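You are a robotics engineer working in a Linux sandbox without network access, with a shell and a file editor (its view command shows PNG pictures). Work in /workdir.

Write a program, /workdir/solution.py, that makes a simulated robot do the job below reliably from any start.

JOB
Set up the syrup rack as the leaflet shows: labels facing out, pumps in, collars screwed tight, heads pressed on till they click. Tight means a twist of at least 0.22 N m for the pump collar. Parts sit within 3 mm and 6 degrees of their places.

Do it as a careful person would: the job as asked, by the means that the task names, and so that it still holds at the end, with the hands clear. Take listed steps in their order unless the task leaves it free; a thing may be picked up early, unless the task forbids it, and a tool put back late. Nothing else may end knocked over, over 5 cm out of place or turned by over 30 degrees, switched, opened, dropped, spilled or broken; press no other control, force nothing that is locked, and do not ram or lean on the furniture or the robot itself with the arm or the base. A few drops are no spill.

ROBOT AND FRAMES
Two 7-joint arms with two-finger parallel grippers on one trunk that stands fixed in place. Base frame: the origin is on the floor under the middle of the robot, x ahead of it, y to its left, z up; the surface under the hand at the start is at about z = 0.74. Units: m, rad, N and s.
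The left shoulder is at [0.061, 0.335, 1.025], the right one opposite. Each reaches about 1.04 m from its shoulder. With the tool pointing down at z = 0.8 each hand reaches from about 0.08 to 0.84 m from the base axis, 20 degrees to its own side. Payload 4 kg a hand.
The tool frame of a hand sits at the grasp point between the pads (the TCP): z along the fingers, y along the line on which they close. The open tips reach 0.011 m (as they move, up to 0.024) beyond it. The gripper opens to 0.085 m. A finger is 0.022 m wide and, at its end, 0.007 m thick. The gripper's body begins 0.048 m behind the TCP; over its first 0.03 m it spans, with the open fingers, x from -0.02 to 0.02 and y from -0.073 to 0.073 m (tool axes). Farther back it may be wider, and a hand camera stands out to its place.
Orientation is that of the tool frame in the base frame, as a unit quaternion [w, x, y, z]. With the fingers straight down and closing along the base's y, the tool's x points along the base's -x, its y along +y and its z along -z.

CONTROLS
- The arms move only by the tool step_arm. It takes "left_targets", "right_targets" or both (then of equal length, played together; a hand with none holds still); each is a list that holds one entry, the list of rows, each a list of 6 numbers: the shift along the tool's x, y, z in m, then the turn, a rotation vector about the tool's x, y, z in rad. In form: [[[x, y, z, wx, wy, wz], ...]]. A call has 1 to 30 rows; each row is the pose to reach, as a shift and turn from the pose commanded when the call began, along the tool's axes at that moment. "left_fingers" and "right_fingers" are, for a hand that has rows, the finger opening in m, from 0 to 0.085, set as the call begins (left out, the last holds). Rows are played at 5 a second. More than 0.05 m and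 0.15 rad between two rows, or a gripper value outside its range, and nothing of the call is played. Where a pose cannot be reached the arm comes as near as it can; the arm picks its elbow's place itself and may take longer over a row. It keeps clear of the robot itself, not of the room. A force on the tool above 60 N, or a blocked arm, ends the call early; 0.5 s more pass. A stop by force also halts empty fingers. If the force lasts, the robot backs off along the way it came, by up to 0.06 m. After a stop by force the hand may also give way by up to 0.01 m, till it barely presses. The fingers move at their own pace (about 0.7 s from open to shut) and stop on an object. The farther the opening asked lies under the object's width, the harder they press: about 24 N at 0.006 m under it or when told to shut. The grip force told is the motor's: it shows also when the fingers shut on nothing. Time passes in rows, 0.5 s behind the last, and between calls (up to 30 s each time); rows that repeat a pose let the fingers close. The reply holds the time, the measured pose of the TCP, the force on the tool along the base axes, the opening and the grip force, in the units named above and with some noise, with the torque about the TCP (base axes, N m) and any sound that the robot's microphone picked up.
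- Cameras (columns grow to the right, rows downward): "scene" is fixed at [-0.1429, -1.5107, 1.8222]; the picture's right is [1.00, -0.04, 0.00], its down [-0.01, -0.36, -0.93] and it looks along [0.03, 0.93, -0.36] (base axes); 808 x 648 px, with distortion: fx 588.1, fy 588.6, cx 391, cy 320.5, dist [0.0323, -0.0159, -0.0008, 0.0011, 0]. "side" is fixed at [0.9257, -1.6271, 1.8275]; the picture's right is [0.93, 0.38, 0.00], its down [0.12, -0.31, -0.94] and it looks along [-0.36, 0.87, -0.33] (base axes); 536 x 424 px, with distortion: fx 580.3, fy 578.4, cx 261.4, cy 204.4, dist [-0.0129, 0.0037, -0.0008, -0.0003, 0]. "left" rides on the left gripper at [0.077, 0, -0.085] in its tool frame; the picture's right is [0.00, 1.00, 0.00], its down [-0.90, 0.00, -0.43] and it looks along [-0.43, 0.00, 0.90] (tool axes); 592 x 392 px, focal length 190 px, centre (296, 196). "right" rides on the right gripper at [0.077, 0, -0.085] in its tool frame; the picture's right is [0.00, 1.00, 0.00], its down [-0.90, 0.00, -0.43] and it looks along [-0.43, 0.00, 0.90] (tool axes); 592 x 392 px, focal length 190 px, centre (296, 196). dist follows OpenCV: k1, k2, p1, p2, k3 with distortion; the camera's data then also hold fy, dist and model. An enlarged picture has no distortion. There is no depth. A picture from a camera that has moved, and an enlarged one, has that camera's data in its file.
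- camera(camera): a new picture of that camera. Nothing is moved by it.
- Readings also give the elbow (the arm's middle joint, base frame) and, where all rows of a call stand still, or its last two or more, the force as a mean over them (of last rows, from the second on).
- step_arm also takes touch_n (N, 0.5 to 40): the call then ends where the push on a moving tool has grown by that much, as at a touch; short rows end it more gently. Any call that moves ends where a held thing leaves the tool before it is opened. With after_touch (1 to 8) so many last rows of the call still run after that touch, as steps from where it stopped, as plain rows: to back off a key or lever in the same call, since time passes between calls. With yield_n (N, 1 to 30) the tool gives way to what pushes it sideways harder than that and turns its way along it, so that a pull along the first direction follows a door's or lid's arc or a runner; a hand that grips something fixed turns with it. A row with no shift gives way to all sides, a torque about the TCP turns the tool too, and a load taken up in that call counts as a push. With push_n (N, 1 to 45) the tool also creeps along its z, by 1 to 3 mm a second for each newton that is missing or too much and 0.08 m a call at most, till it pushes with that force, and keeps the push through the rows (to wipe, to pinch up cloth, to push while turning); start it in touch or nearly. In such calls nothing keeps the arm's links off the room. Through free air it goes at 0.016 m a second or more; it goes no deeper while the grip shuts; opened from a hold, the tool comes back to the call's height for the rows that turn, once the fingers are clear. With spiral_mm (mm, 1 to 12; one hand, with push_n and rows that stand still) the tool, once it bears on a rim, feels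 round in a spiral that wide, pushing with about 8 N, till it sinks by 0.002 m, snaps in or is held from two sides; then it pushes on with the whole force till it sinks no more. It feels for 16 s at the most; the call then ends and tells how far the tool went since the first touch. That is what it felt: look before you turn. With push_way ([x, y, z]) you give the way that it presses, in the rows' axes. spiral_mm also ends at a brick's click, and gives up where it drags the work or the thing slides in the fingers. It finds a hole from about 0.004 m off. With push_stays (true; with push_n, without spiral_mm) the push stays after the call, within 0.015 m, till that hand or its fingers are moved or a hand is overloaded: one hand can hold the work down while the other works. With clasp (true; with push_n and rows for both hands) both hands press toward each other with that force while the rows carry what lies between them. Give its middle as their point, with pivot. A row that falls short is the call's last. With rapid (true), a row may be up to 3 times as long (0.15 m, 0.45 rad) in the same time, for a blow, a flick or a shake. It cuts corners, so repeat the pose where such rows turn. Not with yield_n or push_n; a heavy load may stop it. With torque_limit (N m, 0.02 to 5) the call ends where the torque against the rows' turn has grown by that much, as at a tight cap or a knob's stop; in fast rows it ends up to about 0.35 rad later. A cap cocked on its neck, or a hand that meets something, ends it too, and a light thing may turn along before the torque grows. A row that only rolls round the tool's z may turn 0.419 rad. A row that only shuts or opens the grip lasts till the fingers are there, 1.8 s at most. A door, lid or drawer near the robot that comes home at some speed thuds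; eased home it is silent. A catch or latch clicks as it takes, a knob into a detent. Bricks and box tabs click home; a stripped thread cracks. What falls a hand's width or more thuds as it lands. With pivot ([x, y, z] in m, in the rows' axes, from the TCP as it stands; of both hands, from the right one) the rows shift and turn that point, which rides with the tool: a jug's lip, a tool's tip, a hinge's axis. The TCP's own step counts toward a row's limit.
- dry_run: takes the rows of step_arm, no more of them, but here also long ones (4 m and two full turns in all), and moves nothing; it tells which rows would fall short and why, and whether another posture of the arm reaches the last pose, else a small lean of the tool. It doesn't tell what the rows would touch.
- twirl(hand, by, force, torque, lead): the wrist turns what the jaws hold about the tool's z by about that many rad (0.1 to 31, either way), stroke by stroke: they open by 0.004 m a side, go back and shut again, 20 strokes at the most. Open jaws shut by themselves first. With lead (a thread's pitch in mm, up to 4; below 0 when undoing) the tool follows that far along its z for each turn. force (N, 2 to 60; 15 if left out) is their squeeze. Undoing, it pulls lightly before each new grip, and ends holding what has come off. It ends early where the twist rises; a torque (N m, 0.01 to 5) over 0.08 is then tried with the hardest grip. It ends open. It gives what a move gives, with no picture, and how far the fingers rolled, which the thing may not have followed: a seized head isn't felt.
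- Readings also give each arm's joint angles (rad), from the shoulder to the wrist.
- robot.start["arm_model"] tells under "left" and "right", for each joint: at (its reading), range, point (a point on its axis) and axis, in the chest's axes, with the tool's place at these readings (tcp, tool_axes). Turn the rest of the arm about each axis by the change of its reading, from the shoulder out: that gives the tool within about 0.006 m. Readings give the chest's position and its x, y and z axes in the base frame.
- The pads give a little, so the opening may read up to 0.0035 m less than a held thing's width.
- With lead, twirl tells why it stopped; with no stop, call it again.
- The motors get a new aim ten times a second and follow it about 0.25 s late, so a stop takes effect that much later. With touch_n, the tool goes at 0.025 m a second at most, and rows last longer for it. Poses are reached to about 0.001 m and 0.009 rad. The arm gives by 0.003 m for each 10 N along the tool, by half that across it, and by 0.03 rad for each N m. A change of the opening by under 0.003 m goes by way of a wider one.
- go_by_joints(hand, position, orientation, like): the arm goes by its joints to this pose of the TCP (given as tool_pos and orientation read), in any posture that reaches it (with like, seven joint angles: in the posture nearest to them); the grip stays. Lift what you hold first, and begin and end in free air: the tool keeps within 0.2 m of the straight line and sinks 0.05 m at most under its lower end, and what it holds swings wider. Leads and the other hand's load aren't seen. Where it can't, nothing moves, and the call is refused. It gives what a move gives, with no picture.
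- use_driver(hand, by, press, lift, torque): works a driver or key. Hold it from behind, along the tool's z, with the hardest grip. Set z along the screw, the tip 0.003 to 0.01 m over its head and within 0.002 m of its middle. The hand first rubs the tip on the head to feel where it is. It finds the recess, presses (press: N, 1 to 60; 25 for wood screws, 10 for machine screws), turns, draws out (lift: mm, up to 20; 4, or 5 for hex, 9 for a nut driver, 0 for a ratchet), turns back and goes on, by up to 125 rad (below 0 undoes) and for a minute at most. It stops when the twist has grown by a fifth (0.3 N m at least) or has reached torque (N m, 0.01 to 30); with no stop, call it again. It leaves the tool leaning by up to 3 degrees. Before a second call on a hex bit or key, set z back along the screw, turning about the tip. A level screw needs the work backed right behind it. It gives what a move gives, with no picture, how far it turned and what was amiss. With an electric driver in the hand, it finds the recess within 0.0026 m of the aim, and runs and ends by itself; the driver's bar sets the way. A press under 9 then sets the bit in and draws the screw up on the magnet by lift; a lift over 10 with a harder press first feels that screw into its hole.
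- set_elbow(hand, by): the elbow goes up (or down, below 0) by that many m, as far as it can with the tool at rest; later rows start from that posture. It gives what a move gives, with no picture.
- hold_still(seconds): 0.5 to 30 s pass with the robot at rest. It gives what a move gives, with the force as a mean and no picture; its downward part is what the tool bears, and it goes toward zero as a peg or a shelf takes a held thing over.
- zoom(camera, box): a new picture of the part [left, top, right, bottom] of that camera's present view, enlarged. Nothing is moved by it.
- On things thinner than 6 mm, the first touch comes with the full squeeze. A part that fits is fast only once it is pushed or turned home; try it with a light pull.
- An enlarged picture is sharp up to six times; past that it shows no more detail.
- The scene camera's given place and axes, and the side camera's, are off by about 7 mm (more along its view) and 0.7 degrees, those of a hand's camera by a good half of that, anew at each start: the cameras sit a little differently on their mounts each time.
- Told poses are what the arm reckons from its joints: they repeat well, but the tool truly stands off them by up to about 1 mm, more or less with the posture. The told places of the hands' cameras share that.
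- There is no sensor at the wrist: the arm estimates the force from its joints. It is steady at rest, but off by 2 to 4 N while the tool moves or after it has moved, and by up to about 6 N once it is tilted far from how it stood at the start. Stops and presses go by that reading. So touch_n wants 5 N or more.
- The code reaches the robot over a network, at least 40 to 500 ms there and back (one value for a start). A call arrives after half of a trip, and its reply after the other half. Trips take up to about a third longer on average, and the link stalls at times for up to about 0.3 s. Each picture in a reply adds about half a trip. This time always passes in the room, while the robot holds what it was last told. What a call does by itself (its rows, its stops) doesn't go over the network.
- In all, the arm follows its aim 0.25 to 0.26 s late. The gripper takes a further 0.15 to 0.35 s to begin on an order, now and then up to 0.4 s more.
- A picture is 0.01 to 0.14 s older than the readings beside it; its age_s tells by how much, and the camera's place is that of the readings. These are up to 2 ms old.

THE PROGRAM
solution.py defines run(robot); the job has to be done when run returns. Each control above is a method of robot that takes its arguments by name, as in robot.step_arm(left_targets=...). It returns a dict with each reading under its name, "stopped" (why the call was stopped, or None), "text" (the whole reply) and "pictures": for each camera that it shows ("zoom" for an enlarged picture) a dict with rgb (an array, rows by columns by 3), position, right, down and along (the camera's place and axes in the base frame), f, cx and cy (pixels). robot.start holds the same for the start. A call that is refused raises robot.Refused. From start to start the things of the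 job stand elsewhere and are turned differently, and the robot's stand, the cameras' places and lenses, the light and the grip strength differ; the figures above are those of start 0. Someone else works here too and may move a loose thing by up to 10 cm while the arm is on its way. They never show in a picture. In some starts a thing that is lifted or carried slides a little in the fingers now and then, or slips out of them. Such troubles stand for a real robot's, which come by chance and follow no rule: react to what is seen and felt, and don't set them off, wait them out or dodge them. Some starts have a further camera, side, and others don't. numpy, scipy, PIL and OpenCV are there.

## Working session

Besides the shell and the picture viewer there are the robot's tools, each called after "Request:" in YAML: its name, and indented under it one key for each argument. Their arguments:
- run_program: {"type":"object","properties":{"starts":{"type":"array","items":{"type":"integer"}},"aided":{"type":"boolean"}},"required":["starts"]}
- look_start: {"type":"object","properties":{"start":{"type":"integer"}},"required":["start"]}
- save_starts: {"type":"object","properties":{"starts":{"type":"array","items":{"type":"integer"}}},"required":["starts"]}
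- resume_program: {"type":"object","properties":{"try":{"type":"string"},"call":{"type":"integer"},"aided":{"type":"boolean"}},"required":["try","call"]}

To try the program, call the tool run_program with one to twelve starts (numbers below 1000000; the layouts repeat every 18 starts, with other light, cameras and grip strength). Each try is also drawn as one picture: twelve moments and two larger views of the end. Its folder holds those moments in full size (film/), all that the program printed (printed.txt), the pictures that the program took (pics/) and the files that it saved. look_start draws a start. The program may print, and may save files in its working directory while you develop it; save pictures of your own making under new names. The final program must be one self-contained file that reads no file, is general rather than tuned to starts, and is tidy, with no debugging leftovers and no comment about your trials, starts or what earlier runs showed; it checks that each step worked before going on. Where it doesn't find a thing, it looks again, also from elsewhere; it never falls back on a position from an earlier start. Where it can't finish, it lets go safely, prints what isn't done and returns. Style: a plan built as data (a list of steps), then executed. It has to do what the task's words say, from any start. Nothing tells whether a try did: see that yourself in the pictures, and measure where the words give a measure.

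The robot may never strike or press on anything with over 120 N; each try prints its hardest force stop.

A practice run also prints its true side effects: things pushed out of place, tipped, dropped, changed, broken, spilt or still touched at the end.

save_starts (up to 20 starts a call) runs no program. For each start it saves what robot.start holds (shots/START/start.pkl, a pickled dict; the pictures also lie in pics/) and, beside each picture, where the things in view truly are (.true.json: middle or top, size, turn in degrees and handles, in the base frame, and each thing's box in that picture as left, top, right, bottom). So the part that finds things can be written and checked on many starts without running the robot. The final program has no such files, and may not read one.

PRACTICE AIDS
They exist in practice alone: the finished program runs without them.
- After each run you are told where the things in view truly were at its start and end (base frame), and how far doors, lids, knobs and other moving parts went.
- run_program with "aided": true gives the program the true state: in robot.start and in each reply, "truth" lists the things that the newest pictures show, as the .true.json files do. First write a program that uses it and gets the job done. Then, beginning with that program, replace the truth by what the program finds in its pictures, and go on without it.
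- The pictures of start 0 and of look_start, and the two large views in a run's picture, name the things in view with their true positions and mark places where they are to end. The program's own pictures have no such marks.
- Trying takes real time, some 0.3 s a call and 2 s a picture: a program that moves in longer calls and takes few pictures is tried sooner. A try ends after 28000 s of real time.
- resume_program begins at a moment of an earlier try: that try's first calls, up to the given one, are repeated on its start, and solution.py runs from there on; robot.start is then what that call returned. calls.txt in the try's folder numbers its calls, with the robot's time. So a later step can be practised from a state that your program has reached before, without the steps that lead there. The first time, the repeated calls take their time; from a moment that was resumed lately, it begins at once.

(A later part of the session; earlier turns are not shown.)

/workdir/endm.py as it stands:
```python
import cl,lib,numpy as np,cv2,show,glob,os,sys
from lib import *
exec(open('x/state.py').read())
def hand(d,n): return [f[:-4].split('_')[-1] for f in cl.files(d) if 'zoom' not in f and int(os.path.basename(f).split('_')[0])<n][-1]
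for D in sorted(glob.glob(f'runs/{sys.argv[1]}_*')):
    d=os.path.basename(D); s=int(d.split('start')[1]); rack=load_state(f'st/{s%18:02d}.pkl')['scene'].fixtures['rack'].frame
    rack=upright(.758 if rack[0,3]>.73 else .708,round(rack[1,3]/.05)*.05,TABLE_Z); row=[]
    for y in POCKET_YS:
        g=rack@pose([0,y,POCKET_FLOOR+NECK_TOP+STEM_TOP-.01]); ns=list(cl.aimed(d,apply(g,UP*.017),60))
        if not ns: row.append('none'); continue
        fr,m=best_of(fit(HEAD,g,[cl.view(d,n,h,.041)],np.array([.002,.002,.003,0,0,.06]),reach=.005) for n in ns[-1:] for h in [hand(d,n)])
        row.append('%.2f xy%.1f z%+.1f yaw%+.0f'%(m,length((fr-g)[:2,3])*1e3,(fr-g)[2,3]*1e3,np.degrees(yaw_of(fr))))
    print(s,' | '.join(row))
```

```bash
cd /workdir && cmp solution.py sol_031.py && echo same && python3 endm.py 032 2>&1 | tail -70
```

```text
same
204 0.94 xy2.5 z-1.1 yaw-0 | 0.95 xy1.7 z-0.7 yaw-0 | 0.95 xy2.1 z-0.9 yaw+0 | 0.96 xy1.5 z-0.6 yaw+0
205 0.95 xy1.8 z-0.2 yaw+0 | 0.94 xy0.4 z-0.3 yaw+0 | 0.96 xy3.0 z-0.5 yaw+0 | 0.95 xy1.8 z-0.5 yaw-1
206 0.94 xy1.6 z-1.0 yaw+1 | 0.96 xy1.1 z-0.9 yaw-0 | 0.95 xy1.8 z-0.8 yaw+1 | 0.94 xy0.6 z-0.6 yaw-1
207 0.94 xy0.8 z-0.5 yaw+0 | 0.93 xy0.5 z-1.4 yaw-0 | 0.95 xy1.1 z-1.5 yaw-0 | 0.95 xy1.6 z-1.3 yaw-0
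208 0.93 xy1.1 z+0.9 yaw-0 | 0.96 xy2.2 z-1.7 yaw-1 | 0.97 xy2.4 z-1.6 yaw-1 | 0.94 xy2.2 z-1.6 yaw-0
209 0.96 xy1.8 z-0.9 yaw+0 | 0.97 xy1.9 z-0.5 yaw-1 | 0.94 xy2.1 z-1.2 yaw-0 | 0.94 xy1.9 z-1.2 yaw-1
210 0.94 xy0.7 z-1.9 yaw+0 | 0.93 xy0.6 z-1.6 yaw+1 | 0.95 xy0.8 z-1.1 yaw+0 | 0.94 xy1.7 z-1.0 yaw+1
211 0.95 xy1.3 z-1.0 yaw-1 | 0.93 xy1.4 z-0.7 yaw+0 | 0.96 xy1.8 z-1.6 yaw+0 | 0.93 xy1.4 z-1.4 yaw-1
212 0.97 xy0.9 z-0.9 yaw+0 | 0.94 xy1.2 z-1.0 yaw-0 | 0.95 xy2.2 z-0.2 yaw-0 | 0.99 xy1.6 z-0.2 yaw+0
213 0.94 xy2.2 z-0.9 yaw+0 | 0.94 xy0.5 z-1.1 yaw-0 | 0.96 xy1.1 z-0.9 yaw+1 | 0.95 xy1.6 z-0.8 yaw+1
214 0.94 xy1.2 z+0.3 yaw+1 | 0.96 xy0.9 z+0.0 yaw+0 | 0.96 xy2.2 z-0.5 yaw+0 | 0.97 xy1.1 z-0.5 yaw-0
215 0.96 xy1.0 z-0.1 yaw+0 | 0.95 xy1.4 z+0.3 yaw+0 | 0.97 xy1.2 z-0.4 yaw+0 | 0.96 xy1.4 z-0.6 yaw-1
```

```bash
cd /workdir && ls; ls -d */*032* *032* 2>/dev/null | head -30; grep -n "WORKTOP" solution.py
```

```text
all.txt
ba.py
base.py
box.py
box2.py
build.sh
cg.py
cg2.py
cg3.py
cl.py
col.py
dbg.sh
dump.py
ed.py
endm.py
endv.py
ev.py
ex.sh
fake.py
fall.py
ff.py
fk.sh
g0.py
g1.py
grip.pkl
hv.py
iktest.py
lab.npy
lab.pkl
lab.py
lab2.py
lab3.py
lab_s.pkl
lab_s.py
lg.sh
lib.py
libx.py
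lint.py
mkst.py
ml.py
mont.py
moved.py
mv.py
nb.py
o1.txt
o2.txt
off.py
old
pics
plot.py
ra.py
rm.py
ro.py
rt.py
runs
rv.py
rx.py
ry.py
sb.sh
sh2.py
shots
show.py
slides.py
sol_027.py
sol_031.py
solution.py
src
src_ctx3
src_ctx5
src_ctx6
src_ctx7
src_ctx8
src_ctx9
st
start0
states.txt
summ.py
t.py
t1.py
t181.py
t182.py
tg.py
top0.py
tt.py
tt2.py
tw.py
v
x
runs/032_start204
runs/032_start205
runs/032_start206
runs/032_start207
runs/032_start208
runs/032_start209
runs/032_start210
runs/032_start211
runs/032_start212
runs/032_start213
runs/032_start214
runs/032_start215
1429:WORKTOP = np.array([[-0.45, -0.6], [0.27, 0.52]])       # corners of the space around the rack that is searched
1502:        return (place == place.clip(*WORKTOP)).all()
```

```bash
cd /workdir && ls runs/032_start205 runs/032_start205/film | head -50; cat runs/032_start205/printed.txt | tail -50; ls runs/032_start205/pics | wc -l; cat cl.py
```

```text
runs/032_start205:
calls.txt
film
film.png
pics
printed.txt
solution.py

runs/032_start205/film:
00_0s.png
01_42s.png
02_91s.png
03_137s.png
04_192s.png
05_303s.png
06_422s.png
07_667s.png
08_783s.png
09_918s.png
10_1131s.png
11_1293s.png
bottle of the caramel syrup: the bottle is not where it was seen
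collar of the caramel syrup: the collar slipped out of the fingers
collar of the caramel syrup: the collar is not where it was seen
Not done: collar of the mint syrup
428
"""pictures of clean runs"""
import json,glob,cv2,numpy as np,sys,os
from functools import cache
import lib,show
def pic(f):
    p=json.load(open(f[:-4]+'.json')); p['rgb']=cv2.imread(f)[...,::-1].copy(); return p
def files(d): return sorted(glob.glob(f'runs/{d}/pics/*.png'),key=lambda f:int(os.path.basename(f).split('_')[0]))
def name(d,n): return glob.glob(f'runs/{d}/pics/{n:03d}_*.png')[0]
@cache
def calib(d,h):
    fs=[f for f in files(d) if f.endswith(h+'.png')][:2]; m=lib.calibrate_mount([pic(f) for f in fs])[0]
    return m,lib.grey_gains(lib.View(pic(fs[1]),m,.085))
def view(d,n,h,gap=.085): m,g=calib(d,h); return lib.View(pic(name(d,n)),m,gap,g)
def aimed(d,point,tol=60):
    for f in files(d):
        p=json.load(open(f[:-4]+'.json')); r=np.array(point)-p['position']; z=r@p['along']
        if 'zoom' in f and z>0 and np.hypot(p['cx']+p['f']*(r@p['right'])/z-296,p['cy']+p['f']*(r@p['down'])/z-196)<tol: yield int(os.path.basename(f).split('_')[0])
def sheet(d,ns,cols,sc):
    ims=[]
    for n in ns:
        im=pic(name(d,n))['rgb']; cv2.putText(im,str(n),(3,24),0,0.9,(255,255,0),2); ims.append(im)
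    show.grid(ims,cols,sc=sc)
if __name__=='__main__': sheet(sys.argv[1],list(map(int,sys.argv[4:])),int(sys.argv[2]),float(sys.argv[3]))
```

```bash
cd /workdir && sed -n 1420,1640p solution.py
```

```text
            break
    return best


# ---------------------------------------------------------------------------- the table

FIXTURES = {"rack": (RACK, 0.6), "stand": (STAND, 0.33), "holder": (HOLDER, 0.4)}
ON_TABLE = np.array([0.003, 0.003, 0, 0, 0, 0.04])
FREE_STANDING, PART_COUNT = ("bottle", "collar", "head"), 4
WORKTOP = np.array([[-0.45, -0.6], [0.27, 0.52]])       # corners of the space around the rack that is searched


class Scene:
    """What is known about the things on the table."""

    def __init__(self):
        self.fixtures, self.zones, self.parts = {}, [], []
        self.seated = {}            # part for each kind and pocket
        self.overviews, self.ground = [], []
        self.last_seen = None       # place of the part that went missing last
        self.upset = set()          # kinds whose missing parts may lie any way up
        self.sought = dict.fromkeys(KINDS.values(), PART_COUNT)
        self.tried = []             # tool poses with which parts were approached

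    def screens(self, *without):
        return [thing for thing in [*self.fixtures.values(), *self.parts] if thing not in without]

    def obstacles(self, *without):
        return self.screens(*without) + self.zones

    def loose(self, kind, flavour=None):
        return [part for part in self.parts if part.kind is kind and part not in self.seated.values()
                and (flavour is None or part.flavour == flavour)]

    def count(self, kind):
        return sum(part.kind is kind for part in self.parts)

    def lacks(self, kind):
        return self.count(kind) < self.sought[kind]

    def missing(self):
        """Kind and flavour of each sort of part that is not all accounted for."""
        known = {(part.kind, part.flavour) for part in self.parts if part.flavour}
        return [(kind, flavour) for kind in filter(self.lacks, KINDS.values())
                for flavour in (HUES if kind.colour == "flavour" else [None]) if (kind, flavour) not in known]

    def complete(self):
        return not self.missing()

    def forget(self, part):
        self.last_seen, self.overviews = part.position, []
        self.upset.add(part.kind)
        self.sought[part.kind] = PART_COUNT
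        self.parts = [other for other in self.parts if other is not part]
        self.seated = {key: other for key, other in self.seated.items() if other is not part}

    def take_in(self, arm):
        """Adds what the arm's camera shows of the things not yet known."""
        view = arm.look()
        for part in self.astray(arm, view):
            self.forget(part)
        for name in FIXTURES:
            if name not in self.fixtures and (name == "rack" or "rack" in self.fixtures):
                self.find_fixture(arm, view, name)
        for kind in map(KINDS.get, FREE_STANDING if "rack" in self.fixtures else ()):
            if kind.shape is BOTTLE or "stand" in self.fixtures and kind not in self.upset:
                self.find_standing(arm, view, kind)
        for bottle in self.loose(KINDS["bottle"]):
            if bottle.posture == STANDING and not label_known(bottle) and in_sight(view, bottle.middle[None])[0]:
                self.read_label(arm, bottle)
        self.overviews = [view, *self.overviews[:5]]

    def traces(self):
        """Kind, flavour and place of each patch in the newest overview that may be a missing part."""
        view, things = self.overviews[0], [thing for thing in self.obstacles() if thing.shape is not BACKDROP]
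        for kind, flavour in self.missing():
            if kind in self.upset:
                points = [place_of(view, mask, things) for mask in patches(view, kind, flavour, things)]
                yield from [(kind, flavour, point) for point in points if self.on_worktop(point)][:3]

    def on_worktop(self, point):
        place = apply(inverse(self.fixtures["rack"].frame), point)[:2]
        return (place == place.clip(*WORKTOP)).all()

    def share_in_sight(self, points, eye):
        return 1 - np.any([behind(thing.shape, thing.frame, eye, points, 0.004) for thing in self.screens()], 0).mean()

    def astray(self, arm, view):
        """The free-standing parts that the view should show where they were last seen, and does not."""
        def shown(part, view):
            return fit(part.shape, part.frame, [view], ON_TABLE, screens=self.screens(part), reach=0.008)[1] > 0.45

        return [part for name in FREE_STANDING for part in self.loose(KINDS[name])
                if length(part.middle - view.eye) < 0.5
                and in_sight(view, apply(part.frame, part.shape.filling[:40]), self.screens(part)).mean() > 0.9
                and not shown(part, view) and not shown(part, arm.look(part.middle, part.shape.radius + 0.015))]

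    def find_fixture(self, arm, view, name):
        shape, least = FIXTURES[name]
        for guess in likely_places(view, shape, least, self.screens(), np.radians(np.arange(-12, 13, 3)))[:3]:
            close = arm.look(apply(guess, shape.loops[0].mean(0)), 0.8 * shape.radius)
            frame, match = fit(shape, guess, [close], ON_TABLE * 0.7, screens=self.screens(), reach=0.006)
            whole = in_sight(close, apply(frame, trace(shape.loops, 0.01)[0]), self.screens()).mean() > 0.8
            if whole and match > 0.5 + 0.3 * least and self.furnish(name, frame, close):
                self.fixtures[name] = Thing(shape, frame)
                self.ground += list(apply(frame, shape.corners))
                return

    def furnish(self, name, frame, view):
        """Adds what stands in or by a fixture; tells whether the view bears the fixture out."""
        if name == "rack":
            leaflet = measure_leaflet(self.overviews, Thing(RACK, frame))
            self.fixtures["leaflet"] = Thing(LEAFLET, leaflet)
            self.zones.append(Thing(BACKDROP, shifted(frame, (leaflet - frame)[:3, 3] * [0, 1, 0])))
        elif name == "stand":
            self.parts += [Thing(STEM, frame @ pose(hole), KINDS["stem"]) for hole in STAND_HOLES]
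            self.zones.append(Thing(NEIGHBOURS, frame))
        else:
            tags = [Thing(TAG, place, KINDS["tag"], flavour_of(*colours_of(view, TAG_EDGE, place, self.screens())[:2]))
                    for place in (frame @ upright(0, y, TAG_FOOT) for y in HOLDER_YS)]
            if {tag.flavour for tag in tags} != set(HUES):
                return False
            self.parts += tags
        return True

    def find_standing(self, arm, view, kind):
        for guess in likely_places(view, kind.shape, 0.45, self.screens()) if self.lacks(kind) else []:
            free = clearance(guess, np.array([[0, 0, 0.012, 0.001]]), self.obstacles()) > 0.005
            if not (self.lacks(kind) and free and recognise(view, kind, guess, self.screens())):
                continue
            close = arm.look(apply(guess, kind.shape.middle), kind.shape.radius + 0.015)
            frame, match = measure_standing(close, kind, guess[:3, 3], self.screens())
            part = recognise(close, kind, frame, self.screens())
            if part and match > 0.62:
                self.add(part)

    def add(self, part):
        if part.flavour:
            for stale in self.loose(part.kind, part.flavour):
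                self.forget(stale)
        if part.shape is BOTTLE:
            part.label_votes = np.zeros(4)
        self.parts.append(part)
        self.ground.append(part.position)

    def read_label(self, arm, bottle):
        """Looks at a bottle's sides and turns its frame so that the likeliest label side is its front."""
        view, screens = arm.look(bottle.middle, 0.085), self.screens(bottle)
        frame, match = fit(BOTTLE, bottle.frame, [view], ON_TABLE, screens=screens, reach=0.008)
        if match < 0.5:
            return False
        sides = [frame @ upright(0, 0, 0, k * np.pi / 2) for k in range(4)]
        bottle.label_votes += [{True: 1, None: 0, False: -1}[shows_label(view, side, screens)] for side in sides]
        front = bottle.label_votes.argmax()
        bottle.frame, bottle.label_votes = sides[front], np.roll(bottle.label_votes, -front)
        return True

    def sides_in_doubt(self, bottle, eye):
        """How many of the sides that may bear the label an eye would see well, up to as many as are needed."""
        doubtful = np.flatnonzero(bottle.label_votes == bottle.label_votes.max())
        count = 0.0
        for side in (bottle.frame @ upright(0, 0, 0, k * np.pi / 2) for k in doubtful):
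            slant, corners = label_slant(side, eye), apply(side, LABEL[::29, ::16].reshape(-1, 3))
            if slant > 0.26 and not any(behind(thing.shape, thing.frame, eye, corners, 0.004).any()
                                        for thing in self.screens(bottle)):
                count += min(slant / 0.4, 1)
        return min(count, max(len(doubtful) - 1, 1))

    def bare_spots(self, part):
        """Places between the known things where the pictures show bare table, the roomiest first."""
        spots = TABLE_GRID[::10, ::10].reshape(-1, 3).astype(float)
        spots = spots[Delaunay(np.array(self.ground)[:, :2]).find_simplex(spots[:, :2]) >= 0]
        room = clearance(pose(spots), np.array([[0, 0, 0.004, 0.001]]), self.obstacles(part), 0.09)
        radius = length(part.shape.corners[:, :2]).max() + 0.008
        chosen = []
        for spot in spots[np.argsort(-room)[:(room > radius).sum()]]:
            if any(length(spot - other) <= 0.05 for other in chosen):
                continue
            if length(spot - part.position) < 0.02 or any(looks_bare(view, spot, radius) for view in self.overviews):
                chosen.append(spot)
        return np.reshape(chosen[:24], (-1, 3))


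def label_known(bottle):
    votes = bottle.label_votes
    return votes[0] >= 0 and votes[0] > votes[1:].max()


# ---------------------------------------------------------------------------- moving, looking, carrying

SLIDE = 0.013        # a part may have slid this far down in the fingers unseen
MAY_HAVE_TURNED = {TAG: [(0, -TAG_PLAY, 0), (0, TAG_PLAY, 0)], HEAD: np.outer(np.radians(np.arange(12, 360, 12)), UP)}
TWISTS = rotation(np.outer(np.radians(np.arange(-24, 25, 6)), UP))
SWINGS = (-0.36, -0.24, -0.12, 0.12, 0.24, 0.36)
LOOKOUT_Z = TABLE_Z + 0.34
LOOKOUTS = [(-0.04, 0.36), (-0.33, 0.26), (-0.33, -0.14), (0.03, -0.29), (-0.2, -0.3), (-0.14, 0.04), (0.08, 0.3),
            (-0.2, 0.46), (-0.42, 0.06), (0.1, -0.26)]      # from the rack


@dataclass
class Load:
    """A part in the fingers: its pose in the tool frame, where it was taken from and where it is bound."""
    arm: Arm
    part: Thing
    held: np.ndarray
    origin: np.ndarray
    target: np.ndarray
    slid: float = 0.0       # the camera tells only roughly how far it has slid


def unless_stopped(stop):
    if stop:
        raise Setback(stop)


class Handler:
    """Moves the hands clear of the things, looks for parts, takes them and sets them down."""

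    def __init__(self, robot):
        self.rig, self.scene, self.load = Rig(robot), Scene(), None
        self.lookouts, self.deadline = cycle(LOOKOUTS), np.inf
```

View /workdir/runs/032_start205/film.png

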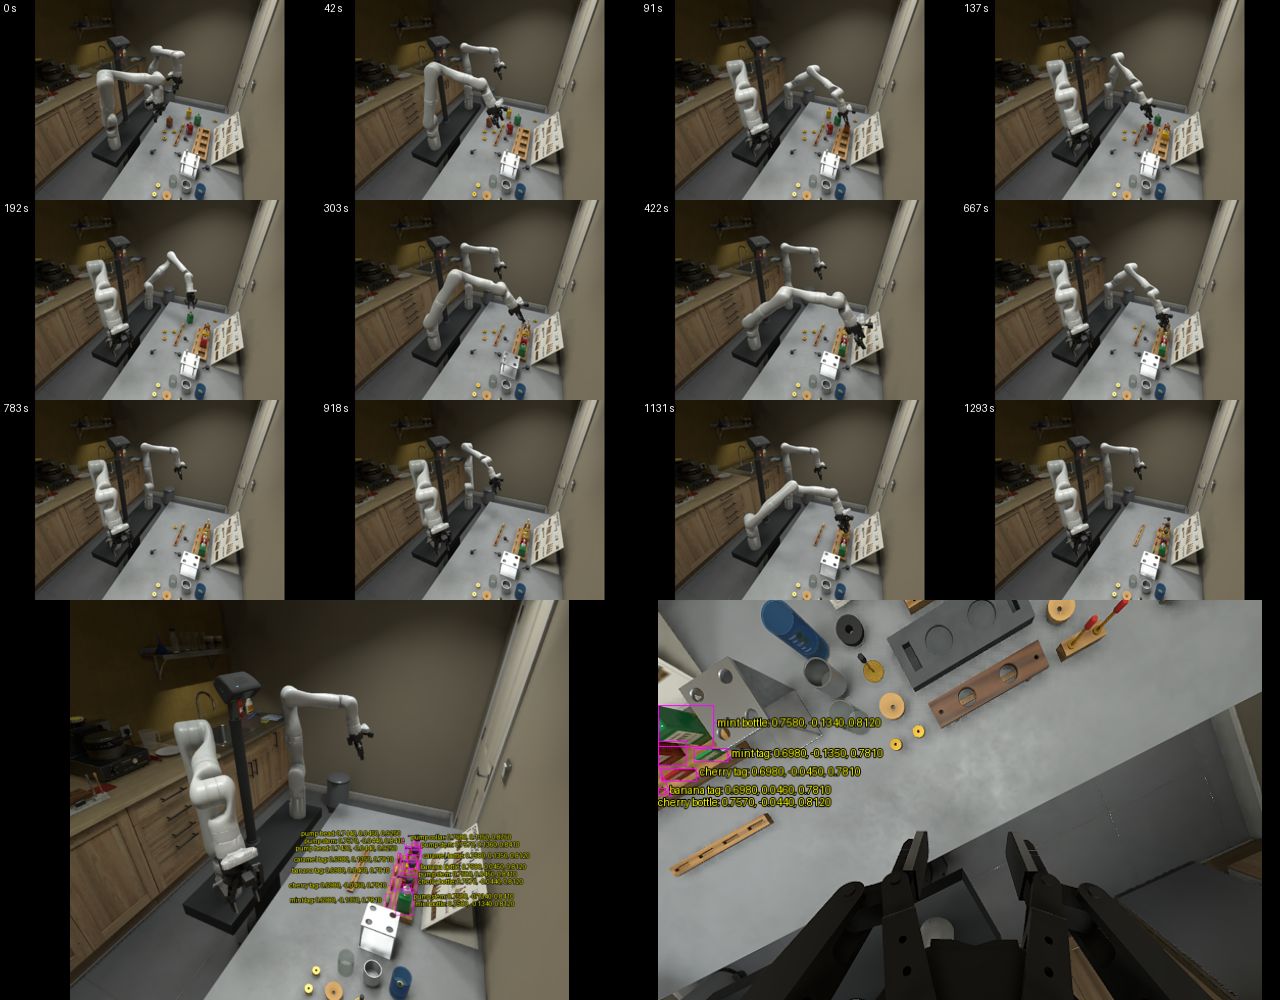

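```bash
cd /workdir && sed -n 1640,2200p solution.py
```

```text
        self.lookouts, self.deadline = cycle(LOOKOUTS), np.inf

    @property
    def overdue(self):
        return self.rig.clock > self.deadline

    def obstacles(self):
        return self.scene.obstacles(self.load and self.load.part)

    def balls(self, arm, gap=None):
        """The hand with its load."""
        balls = gripper_balls(min(gap or arm.gap, OPEN))
        if self.load and self.load.arm is arm:
            balls = np.r_[balls, part_balls(self.load.part.shape, self.load.held)]
        return balls

    def way_to(self, arm, goal, gap=None):
        stops = route(arm, arm.aim, goal, self.balls(arm), self.balls(arm, gap), self.obstacles())
        return stops if stops and np.isfinite(rehearse(arm, [[arm.aim, *stops]], self.obstacles())[0]) else None

    def move(self, arm, goal, gap=None):
        stops = self.way_to(arm, goal, gap)
        if stops is None:
            self.untangle(arm)
            stops = self.way_to(arm, goal, gap)
        if stops is None:
            raise Setback(f"no free way for the {arm.name} hand")
        stop = arm.go(*stops, speed=0.8 if self.load else 1.0, rest=1, fingers=gap)
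        self.check_load()
        unless_stopped(stop)

    def travel(self, arm, goal, gap=None):
        self.park(self.rig.other(arm))
        self.move(arm, goal, gap)

    def park(self, arm):
        if length(arm.aim[:3, 3] - arm.home[:3, 3]) > 0.03:
            self.move(arm, arm.home)

    def untangle(self, arm):
        """Lifts the hand and takes it home by the joints, which brings the elbow back up."""
        if arm.aim[2, 3] < LOOKOUT_Z - 0.01:
            arm.go(*(within_reach(arm, shifted(arm.aim, UP * up))
                     for up in np.linspace(0, LOOKOUT_Z - arm.aim[2, 3], 4)[1:]))
        arm.go_by_joints(arm.home)

    def get_bearings(self):
        """Brings both cameras over the table, calibrates them and surveys the things."""
        for arm in sorted(self.rig.arms, key=lambda arm: arm.side * arm.aim[1, 3]):
            goal = pose([0.58, 0.2 * arm.side, LOOKOUT_Z], leaning(0.0, 0.49))
            if not arm.go_by_joints(goal):
                arm.go_by_joints(arm.home)
                arm.go(goal, rest=1)
        for arm in self.rig.arms:
            picture = arm.picture()
            arm.mount = calibrate_mount([self.rig.robot.start["pictures"][arm.name], picture])[0]
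            arm.gains = grey_gains(View(picture, arm.mount, arm.gap))
            self.scene.overviews.append(View(picture, arm.mount, arm.gap, arm.gains))
        for arm in reversed(self.rig.arms):
            self.scene.take_in(arm)
        self.search(self.scene.complete)

    def look_down_on(self, place):
        arm = self.rig.arms[int(place[1] < 0)]
        bearing = np.arctan2(*(place - arm.shoulder[:2])[::-1])
        tools = pose([*place, LOOKOUT_Z], leaning(0.7 * bearing, np.radians([28, 36, 15, 45, 0, 55])))
        tool = tools[np.argmin(np.minimum(strain(arm, tools), [40, 40, 40, 40, 40, 10]) + 0.4 * np.arange(6))]
        self.travel(arm, within_reach(arm, tool), OPEN)
        return arm

    def search(self, found, near=None):
        """Looks from one place after another until what is wanted has been found; failing that, it is left for now."""
        examined = []
        if KINDS["stem"] in self.scene.upset and self.scene.lacks(KINDS["stem"]):
            self.look_into_stand()
        for count in range(len(LOOKOUTS) + 1):
            if found() or self.overdue:
                break
            rack = self.scene.fixtures.get("rack")
            middle = rack.position[:2] if rack else TABLE_GRID.mean((0, 1))[:2]
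            place = near[:2] - [0.09, 0] if count == 0 and near is not None else middle + next(self.lookouts)
            with suppress(Setback):
                self.scene.take_in(self.look_down_on(np.maximum(place, [0.32, -1])))
                for kind, flavour, point in self.scene.traces():
                    looks = sum(length(point - other) < 0.04 for other in examined)
                    if (kind, flavour) in self.scene.missing() and looks < 2:
                        examined.append(point)
                        self.examine(kind, flavour, point)
        if not found():
            self.scene.sought = {kind: self.scene.count(kind) for kind in KINDS.values()}

    def find_missing(self):
        """Looks for whatever has gone missing since the last such search."""
        if self.scene.last_seen is not None:
            self.search(self.scene.complete, self.scene.last_seen)
        self.scene.last_seen = None

    def go_round(self, point, worth, count):
        """Brings a camera to one place after another that shows a point, the most worthwhile first; yields its arm."""
        eyes = []
        for _ in range(count):
            options = [(cost - worth(eye, eyes), arm, tool, eye) for arm in self.rig.arms
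                       for tool, cost in zip(*vantages(arm, point, self.obstacles()))
                       for eye in [apply(tool, CAMERA[:3, 3])] if all(length(eye - other) > 0.05 for other in eyes)]
            if not options:
                return
            _, arm, tool, eye = min(options, key=lambda option: option[0])
            eyes.append(eye)
            self.travel(arm, tool, OPEN)
            yield arm

    def side_after_side(self, point, radius, count):
        """Goes round a point by places that lie well apart and leave what is around it in plain sight."""
        def worth(eye, eyes):
            apart = sum(min(length(eye - last), 0.2) for last in eyes[-1:])
            return 5 * self.scene.share_in_sight(point + ring(radius, 0, 8), eye) + 10 * apart

        return self.go_round(point, worth, count)

    def look_into_stand(self):
        """Looks for missing stems in the stand's holes, where one that has dropped back may lean over."""
        scene, kind, views = self.scene, KINDS["stem"], []
        holes = [Thing(ROOM_TO_LEAN, hole) for hole in scene.fixtures["stand"].frame @ pose(STAND_HOLES)
                 if all(length(stem.middle[:2] - hole[:2, 3]) > 0.02 for stem in scene.loose(kind))]
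        zones, scene.zones = scene.zones, scene.zones + holes
        with suppress(Setback):
            for arm in self.side_after_side(np.mean([hole.middle for hole in holes], 0), 0.03, 3):
                views.append([arm.look(hole.middle, 0.075) for hole in holes])
        scene.zones = zones
        for hole, close in zip(holes, zip(*views)):
            frame, match = measure_in_hole(close, hole.frame, scene.screens())
            if match > 0.55 and scene.lacks(kind):
                scene.add(Thing(STEM, frame, kind))

    def examine(self, kind, flavour, point):
        """Looks from several sides at what may be a fallen part."""
        scene, things, radius = self.scene, self.scene.screens(), kind.shape.radius
        views, masks = [], []
        for arm in self.side_after_side(point, 0.7 * radius, 4):
            view = arm.look(point, 1.3 * radius + 0.025)
            found = [mask for mask in patches(view, kind, flavour, things)
                     if length(place_of(view, mask, things) - point) < radius + 0.035]
            if not found:
                return
            views, masks, point = [*views[-1:], view], [*masks[-1:], found[0]], place_of(view, found[0], things)
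            frame = measure_fallen(views, masks, kind, things) if len(views) > 1 else None
            if frame is not None:
                scene.add(Thing(kind.shape, frame, kind, flavour))
                return

    def find_label(self, bottle):
        """Goes round a bottle until it is known which side bears the label, or no other view is left."""
        views = self.go_round(bottle.middle, lambda eye, _: 4 * self.scene.sides_in_doubt(bottle, eye), 6)
        while not label_known(bottle) and (arm := next(views, None)):
            if not self.scene.read_label(arm, bottle):
                self.lose(bottle)

    def lose(self, part, why="is not where it was seen"):
        self.scene.forget(part)
        raise Setback(f"the {part.kind.name} {why}")

    def remeasure(self, arm, thing, point, span, spread=ON_TABLE, turns=()):
        """Measures a thing anew with this arm's camera, if in doubt also at other turns; tells whether it is there."""
        view, screens, kind = arm.look(point, span), self.scene.screens(thing), thing.kind
        if kind and kind.round and thing.posture != LYING:
            spread = spread * [1, 1, 1, 1, 1, 0]

        def settled(frame):
            for share in (1.0, 0.8, 0.8):
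                before, (frame, match) = frame, fit(thing.shape, frame, [view], share * spread, pose(point), screens,
                                                    2.7 * share * spread[0])
                if match > 0.8 and length(turn_of((frame @ inverse(before))[:3, :3])) < 0.015:
                    break
            return frame, match

        fits = [settled(thing.frame)]
        if fits[0][1] < 0.85 or thing.shape is TAG:
            fits += [settled(thing.frame @ rotation(vector)) for vector in turns]
        frame, match = max(fits, key=lambda found: found[1] + 0.05 * (found is fits[0])
                           - 40 * length(found[0][:3, 3] - thing.position))
        there = match > (kind.match if kind else 0.5)
        if thing.shape is STEM:
            there &= recognise(view, kind, frame, screens) is not None
        elif thing.shape is TAG:
            there &= any(flavour_of(*colours_of(view, side, frame, screens)[:2]) == thing.flavour
                         for side in (TAG, TAG_EDGE))
        if there:
            thing.frame = frame
        return there

    def check_load(self):
        """Keeps track of the load. One that drops right over its origin or target is looked for there first."""
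        load = self.load
        if load:
            part = load.part
            part.frame = load.arm.tool @ load.held
            if load.arm.gap < part.kind.width * 0.6:
                self.load = None
                places = [load.target] if part.shape is STEM else [load.origin, load.target]
                below = [frame for frame in places if length((frame - part.frame)[:2, 3]) < 0.008]
                if not below:
                    self.lose(part, "slipped out of the fingers")
                part.frame = below[0]
                raise Setback(f"the {part.kind.name} slipped straight down")

    def measure_load(self, in_doubt=False):
        """Looks whether the part has slid, swung or twisted in the fingers; only a clear change is taken for that."""
        load, (margin, twist_allowed) = self.load, (0.1, 0.012) if in_doubt else (0.2, 0.04)
        grip, shape = load.part.grip, load.part.shape
        view, twists = load.arm.look(grip, 0.045), TWISTS if shape in (BOTTLE, HEAD) else np.eye(4)[None]
        guess, play = view.tool @ load.held, 0.04 * (len(twists) > 1)
        ahead = unit(np.cross(view.tool[:3, 1], guess[:3, 2]))
        basis = pose(grip, np.c_[ahead, np.cross(guess[:3, 2], ahead), guess[:3, 2]])
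        slight, gross = np.array([[0.0007, 0.0005, 0.0007, 0.003, 0.008, play], [0.004, 0.0005, 0.004, 0, 0.1, play]])

        def best_fit(guesses, spread, reach, finish):
            fits = [fit(shape, frame, [view], spread, basis, reach=reach) for frame in guesses]
            return fit(shape, best_of(fits)[0], [view], finish, basis, reach=min(reach, 0.004))

        unmoved, match = best_fit(guess @ twists, slight, 0.002, slight * [0.3, 0.3, 0.3, 1, 1, 1])
        if match < 0.9 - margin:
            swung = [turned_about(guess, grip, view.tool[:3, 1] * swing) for swing in SWINGS]
            moved, better = best_of([best_fit(guess @ twists, gross, 0.014, 2 * slight),
                                     best_fit(swung, gross * [0.25, 1, 0.25, 1, 0.6, 1], 0.004, 2 * slight)])
            if better > max(match + margin, 0.82):
                guess, load.slid, match = moved, load.slid + abs(moved - guess)[2, 3], 0.0
        if match > 0.7 and abs(twist := yaw_of(inverse(guess) @ unmoved)) > twist_allowed:
            guess = guess @ rotation(UP * twist)
        load.held, load.part.frame = inverse(view.tool) @ guess, guess

    def approach(self, leg, gap):
        """Brings the hand just over a part, as seen from there; returns the tool pose that meets the part."""
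        arm, part, planned = leg.arm, leg.part, leg.part.frame
        self.scene.tried.append(part.frame @ leg.hold)
        self.travel(arm, shifted(part.frame @ leg.hold, part.up * HOVER), opening(part.kind))
        others = MAY_HAVE_TURNED.get(part.shape, ()) if tilt_of(planned) < 0.1 else ()
        if not self.remeasure(arm, part, part.grip, 0.055, turns=others):
            self.lose(part)
        goal = part.frame @ leg.hold
        if length(turn_of((part.frame @ inverse(planned))[:3, :3])) > 0.2:
            raise Setback(f"the {part.kind.name} is askew")
        if clearance(goal, gripper_balls(arm.gap if gap is None else gap), self.scene.obstacles(part)) < -0.0015:
            raise Setback(f"the {part.kind.name} is in too tight a spot")
        for other in self.scene.astray(arm, arm.look()):
            self.lose(other)
        unless_stopped(arm.go(arm.exact(shifted(goal, part.up * 0.03)), speed=0.3, fingers=gap))
        return goal

    def grip(self, leg, gap=0.0):
        arm, part = leg.arm, leg.part
        short = arm.feel_down(self.approach(leg, None), 12, up=part.up)
        if short > 0.003:
            self.lose(part, "is blocked")
        if self.rig.reply["stopped"]:
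            arm.go(shifted(arm.aim, UP * 0.001))
        arm.set_fingers(gap)
        if abs(arm.gap - part.kind.width) > 0.004:
            self.lose(part, "was not gripped")

    def take(self, leg):
        arm, part, kind = leg.arm, leg.part, leg.part.kind
        self.grip(leg)
        self.remeasure(arm, part, part.grip, 0.045, ON_TABLE * [0.4, 0.4, 0, 0, 0, 0.8])
        aside = apply(inverse(arm.tool), part.grip)[1]
        part.frame = shifted(part.frame, arm.tool[:3, 1] * (np.clip(aside, -0.0007, 0.0007) - aside))
        self.load = Load(arm, part, inverse(arm.tool) @ part.frame, part.frame, leg.target)
        tools = arm.exact(part.way_out @ inverse(self.load.held))
        stop = arm.go(*tools[1:], shifted(tools[-1], UP * kind.lift), speed=0.4, rest=1)
        self.check_load()
        unless_stopped(stop)

    def lower(self, goal):
        """Lowers the load until it bears; tells how far above the tool pose given that was."""
        short = self.load.arm.feel_down(goal, 8, beyond=0.005 + self.load.slid)
        self.check_load()
        return short

    def let_go(self, arm, gap):
        self.load = None
        arm.set_fingers(gap)
        arm.go(within_reach(arm, shifted(arm.aim, UP * HOVER)), speed=0.6, rest=1)

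    def set_down(self, target):
        arm, part = self.load.arm, self.load.part
        self.travel(arm, shifted(target @ inverse(self.load.held), UP * part.kind.lift))
        self.measure_load()
        goal = target @ inverse(self.load.held)
        arm.settle(shifted(goal, UP * (part.kind.lift - 0.003)))
        if self.lower(goal) > SLIDE:
            arm.go(shifted(goal, UP * part.kind.lift), speed=0.4)
            raise Setback(f"something is under the {part.kind.name}")
        part.frame = target
        self.let_go(arm, opening(part.kind))

    def stage(self, leg):
        self.take(leg)
        self.set_down(leg.target)

    def haul(self, leg):
        """Carries a lying bottle by its body to where it can be raised; it then has to be found anew."""
        self.scene.forget(*self.scene.loose(KINDS["bottle"], leg.part.flavour))
        self.stage(leg)
        self.scene.forget(leg.part)

    def drag(self, leg):
        arm, part, shift = leg.arm, leg.part, leg.target[:3, 3] - leg.part.position
        arm.feel_down(self.approach(leg, 0.0), 6, beyond=0.008)
        begin = arm.tool
        arm.press_down(7, shift)
        part.frame = shifted(part.frame, (arm.tool - begin)[:3, 3] * [1, 1, 0])
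        self.let_go(arm, None)
        if part.posture == LYING:
            self.scene.forget(part)

    def raise_up(self, leg):
        """Swings a lying bottle up in a grip so light that it can swivel and hang straight."""
        arm, bottle, edge = leg.arm, leg.part, np.array([BOTTLE_HALF, 0, 0])
        planned = bottle.frame
        self.grip(leg, bottle.kind.width - 0.0025)
        target, to_go = bottle.frame @ inverse(planned) @ leg.target, np.linspace(0.9, 0, 10)
        frames = target @ pose(edge, turn(np.outer(to_go, [0, tilt_of(bottle.frame), 0]))) @ pose(-edge)
        drawn = (bottle.position - apply(target, edge)) * [1, 1, 0]
        frames = shifted(frames, np.outer(np.clip(2.5 * to_go - 1.25, 0, 1), drawn) + np.outer(1 - to_go, UP * 0.003))
        first, last = lean_of(leg.hold), lean_of(leg.last_hold)
        self.load = Load(arm, bottle, inverse(leg.last_hold), target, target)
        holds = grasp(bottle.kind, 0.0 if first > 0 else np.pi, last + (first - last) * to_go)
        arm.go(*frames @ holds, speed=0.4, touch_n=30)
        arm.set_fingers(0.0)
        self.check_load()
        self.put_aside(right_here=target[2, 3] < TABLE_Z + 0.004)

    def put_aside(self, right_here=False):
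        """Lowers the load onto bare table just as it hangs; it then has to be found anew."""
        arm, part = self.load.arm, self.load.part
        spots = [] if right_here else self.scene.bare_spots(part)[:10]
        for spot in sorted(spots, key=lambda spot: length(spot - part.middle)):
            over = within_reach(arm, shifted(arm.aim, (spot - part.middle) * [1, 1, 0] + UP * 0.02))
            if self.way_to(arm, over):
                self.move(arm, over)
                break
        self.lower(shifted(arm.aim, UP * (TABLE_Z - apply(part.frame, part.shape.corners)[:, 2].min())))
        self.scene.forget(part)
        self.let_go(arm, opening(part.kind) + 0.006)

    def recover(self):
        """Frees the hands after a setback: a part that is still held goes back, or else onto bare table."""
        for remedy in (self.check_load, lambda: self.set_down(self.load.origin), self.put_aside,
                       lambda: self.put_aside(right_here=True)):
            with suppress(Setback):
                if self.load:
                    remedy()
        for arm in self.rig.arms:
            if clearance(arm.tool, gripper_balls(arm.gap), self.obstacles()) < 0.01:
                self.let_go(arm, arm.gap + 0.008 if arm.reading("grasp_force") > 5 else None)


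# ---------------------------------------------------------------------------- the job

FLAVOURS = ("caramel", "banana", "cherry", "mint")      # as the leaflet shows them, from the left
THREAD_PITCH, THREAD_TURNS, TIGHT = 0.003, 2.05, 0.22
SNAP_TRAVEL = 0.005
STEP_TIME, JOB_TIME = 600, 2400     # no new attempts after so many seconds
NUDGES = pose(np.r_[np.zeros((1, 3)), ring(0.0022, 0, 4)[[2, 0, 1, 3]]])
WIGGLES = [upright(0, 0, 0, yaw) for yaw in (0.0, 0.045, -0.045)]


@dataclass(frozen=True)
class Step:
    """One part to be brought to its seat: an offset in the rack, or in the part of that pocket it goes onto."""
    part: str
    pocket: int
    onto: str
    offset: tuple
    flavour: str = None
    finish: str = None

    def __str__(self):
        return f"{self.part} of the {FLAVOURS[self.pocket]} syrup"


PLAN = [
    *(Step("bottle", i, "rack", (0, y, POCKET_FLOOR), FLAVOURS[i]) for i, y in enumerate(POCKET_YS)),
    *(Step("stem", i, "bottle", (0, 0, NECK_TOP)) for i in range(PART_COUNT)),
    *(Step("collar", i, "stem", (0, 0, -0.0065), finish="screw_tight") for i in range(PART_COUNT)),
    *(Step("head", i, "stem", (0, 0, STEM_TOP - 0.005), finish="press_home") for i in range(PART_COUNT)),
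    *(Step("tag", i, "rack", (SLOT_X, y, SLOT_FLOOR), FLAVOURS[i]) for i, y in enumerate(POCKET_YS)),
]


class Fitter(Handler):
    """Carries out the steps of the plan."""

    def base(self, step):
        """The thing that the step's part goes onto; None while that is not in its place."""
        return self.scene.fixtures.get(step.onto) or self.scene.seated.get((step.onto, step.pocket))

    def seat(self, step):
        base, earlier = self.base(step), (s for s in PLAN if (s.part, s.pocket) == (step.onto, step.pocket))
        under = base.frame if base else self.seat(next(earlier))
        return pose(apply(under, step.offset), self.scene.fixtures["rack"].frame[:3, :3])

    @contextmanager
    def attempt(self, step):
        try:
            yield
        except Setback as setback:
            print(f"{step}: {setback}")
            self.recover()

    def make_room(self, step):
        """Moves out beforehand any part for the step that would be hard to get at with the bottles in the rack."""
        kind, scene = KINDS[step.part], self.scene
        later = [*scene.fixtures.values(), *scene.zones,
                 *(Thing(BOTTLE, self.seat(s)) for s in PLAN if s.part == "bottle")]
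        for _ in range(6):
            with self.attempt(step):
                self.find_missing()
                shut_in = [part for part in scene.loose(kind) if all(
                    holding_costs(arm, kind, part.frame, *grasps(kind, part.posture), later).min() > 6
                    for arm in self.rig.arms)]
                leg = self.choose_leg(shut_in, self.seat(step), direct=False)
                if leg is None:
                    return
                getattr(self, leg.act)(leg)

    def carry_out(self, step):
        """Tells whether the step got done."""
        kind, scene = KINDS[step.part], self.scene
        if not self.base(step) or (step.part, step.pocket) in scene.seated:
            return False
        self.deadline = self.rig.clock + np.clip(JOB_TIME - self.rig.clock, 30, STEP_TIME)
        for _ in range(16):
            if self.overdue:
                break
            with self.attempt(step):
                if (step.part, step.pocket) not in scene.seated:
                    self.find_missing()
                    if not scene.loose(kind, step.flavour):
                        scene.sought[kind] = PART_COUNT
                        self.search(lambda: scene.loose(kind, step.flavour))
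                    leg = self.choose_leg(scene.loose(kind, step.flavour), self.seat(step))
                    if leg is None:
                        break
                    if leg.act != "seat":
                        getattr(self, leg.act)(leg)
                        continue
                    self.take(leg)
                    self.insert(step, leg)
                if step.finish:
                    getattr(self, step.finish)(leg.arm, leg.part)
                in_place = self.confirm(leg.arm, leg.part) or kind.shape is HEAD and self.turn_straight(step, leg)
                if in_place and kind.shape is BOTTLE:
                    self.check_label(step, leg)
                if in_place or step.finish:
                    return in_place
                self.lose(leg.part, "does not sit in its place")
        return False

    def choose_leg(self, parts, seat, direct=True):
        """The next move of one of the parts toward the seat, fallen ones first; None if none can be got at."""
        for part in parts:
            if part.shape is BOTTLE and part.posture == STANDING:
                self.find_label(part)
        best = None
        for worst_posture in (0.8, 0.1) if parts else ():
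            for arm in self.rig.arms:
                if posture_cost(arm.joints) > worst_posture:
                    self.untangle(arm)
            legs = filter(None, [next_leg(self.rig.arms, part, seat, self.scene, direct) for part in parts])
            best = min(legs, key=lambda leg: leg.cost - 15 * (leg.part.posture != STANDING), default=None)
            if best and best.cost < 9:
                break
        return best

    def drawn_back(self, tool, mouth, margin):
        """The tool pose drawn back, as far as there is room, until the load leaves the mouth of its seat in view."""
        eye, ahead = apply(tool, CAMERA[:3, 3]), unit(tool[:3, 0] * [1, 1, 0])
        rays = apply(tool @ self.load.held, self.load.part.shape.corners) - eye
        hidden = eye + rays * (mouth[2] - eye[2]) / rays[:, 2:]
        tools = shifted(tool, -ahead * np.linspace(0, ((hidden - mouth) @ ahead).max() + margin, 8)[:, None])
        room = clearance(tools, self.balls(self.load.arm), self.obstacles())
        return tools[np.cumprod(room >= min(room[0], 0.004)).sum() - 1]

    def insert(self, step, leg):
        """Sights the seat with the part in hand, and lowers the part onto it."""
        arm, part, kind, base = leg.arm, leg.part, leg.part.kind, self.base(step)
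        spin, above = inverse(self.seat(step)) @ leg.target, UP * (kind.depth + ABOVE_SEAT)
        span, spread = (0.13, ON_TABLE * [1, 1, 1, 1, 1, 0.2]) if base.shape is RACK else (0.035, ON_TABLE * 0.8)
        for attempt in range(3):
            mouth = apply(base.frame, [*step.offset[:2], base.shape.corners[:, 2].max()])
            over = shifted(self.seat(step) @ spin @ inverse(self.load.held), above)
            self.travel(arm, self.drawn_back(over, mouth, 0.018 + 0.015 * attempt))
            self.measure_load(in_doubt=attempt > 0)
            if not self.remeasure(arm, base, mouth, span, spread):
                continue
            for nudge in NUDGES[:1] if attempt != 1 else WIGGLES if part.shape is BOTTLE else NUDGES:
                goal = self.seat(step) @ nudge @ spin @ inverse(self.load.held)
                if arm.tool[2, 3] < goal[2, 3] + above[2] - 0.004:
                    arm.go(shifted(arm.aim, UP * (goal[2, 3] + above[2] - arm.tool[2, 3])), speed=0.4)
                stop = arm.settle(shifted(goal, above - UP * 0.002))
                self.check_load()
                unless_stopped(stop)
                short = self.lower(goal)
                on_rim = abs(short - kind.depth) < 0.0035 and attempt < 2 and not step.finish
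                if -0.004 - self.load.slid < short < SLIDE and not on_rim:
                    part.frame = self.seat(step) @ spin
                    self.scene.seated[step.part, step.pocket], self.load = part, None
                    return
                arm.go(shifted(goal, above), speed=0.4)
                self.check_load()
        raise Setback(f"the {kind.name} does not go in")

    def confirm(self, arm, part):
        """Lets go and tells, as seen from the front, whether the part sits in its place."""
        expected, front = part.frame, -self.scene.fixtures["rack"].frame[:3, 0]
        self.let_go(arm, opening(part.kind))
        over, play = arm.aim, np.radians({TAG: 3, HEAD: 4}.get(part.shape, 5.5))
        turns = MAY_HAVE_TURNED[HEAD] if part.shape is HEAD else ()
        for back in {BOTTLE: (0.12, 0.07, 0.16, 0.0), TAG: (0.05, 0.09, 0.07)}.get(part.shape, (0.05, 0.09, 0.0)):
            stops = self.way_to(arm, shifted(over, front * back))
            if stops:
                arm.go(*stops, rest=1)
            there = self.remeasure(arm, part, part.grip, 0.05, ON_TABLE * 0.8, turns)
            off = inverse(expected) @ part.frame
            if there and length(off[:3, 3]) < 0.003 and abs(yaw_of(off)) < play:
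                return True
            part.frame = expected
        return False

    def check_label(self, step, leg):
        """Looks for a seated bottle's label afresh; unless it faces out, the bottle has to be set in again."""
        bottle, placed = leg.part, leg.part.frame
        bottle.label_votes = np.minimum(bottle.label_votes, 0)
        self.scene.read_label(leg.arm, bottle)
        self.find_label(bottle)
        if abs(yaw_of(inverse(placed) @ bottle.frame)) > np.pi / 4:
            del self.scene.seated[step.part, step.pocket]
            raise Setback("the label does not face out")
        bottle.frame = placed

    def screw_tight(self, arm, collar):
        """Turns a collar down stroke by stroke, swinging the leaning hand about its axis, until it holds the twist."""
        kind, things = collar.kind, self.scene.obstacles(collar)
        seat, lean = pose(collar.position), lean_of(arm.aim)
        low, high = HEADINGS[list(sweep(access(arm, seat @ grasp(kind, HEADINGS, lean), opening(kind), things, 0)))]
        loose, ripple, collar.turns = kind.width + 0.009, 0.0, min(collar.turns, THREAD_TURNS)

        def swing(to, row, screwing=False):
            begin = np.arctan2(arm.aim[1, 0], arm.aim[0, 0])
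            headings = np.linspace(begin, to, int(abs(to - begin) / row) + 2)[1:]
            turns = np.minimum(collar.turns + screwing * (begin - headings) / (2 * np.pi), THREAD_TURNS)
            return list(shifted(seat @ grasp(kind, headings, lean), -UP * THREAD_PITCH * turns[:, None]))

        def reach_back(to):
            arm.set_fingers(loose)
            unless_stopped(arm.play(swing(to, 2.8 * ROW_TURN), rapid=True))

        def twist_along(headings):
            readings = []
            for heading in headings:
                rows = swing(heading, ROW_TURN)
```

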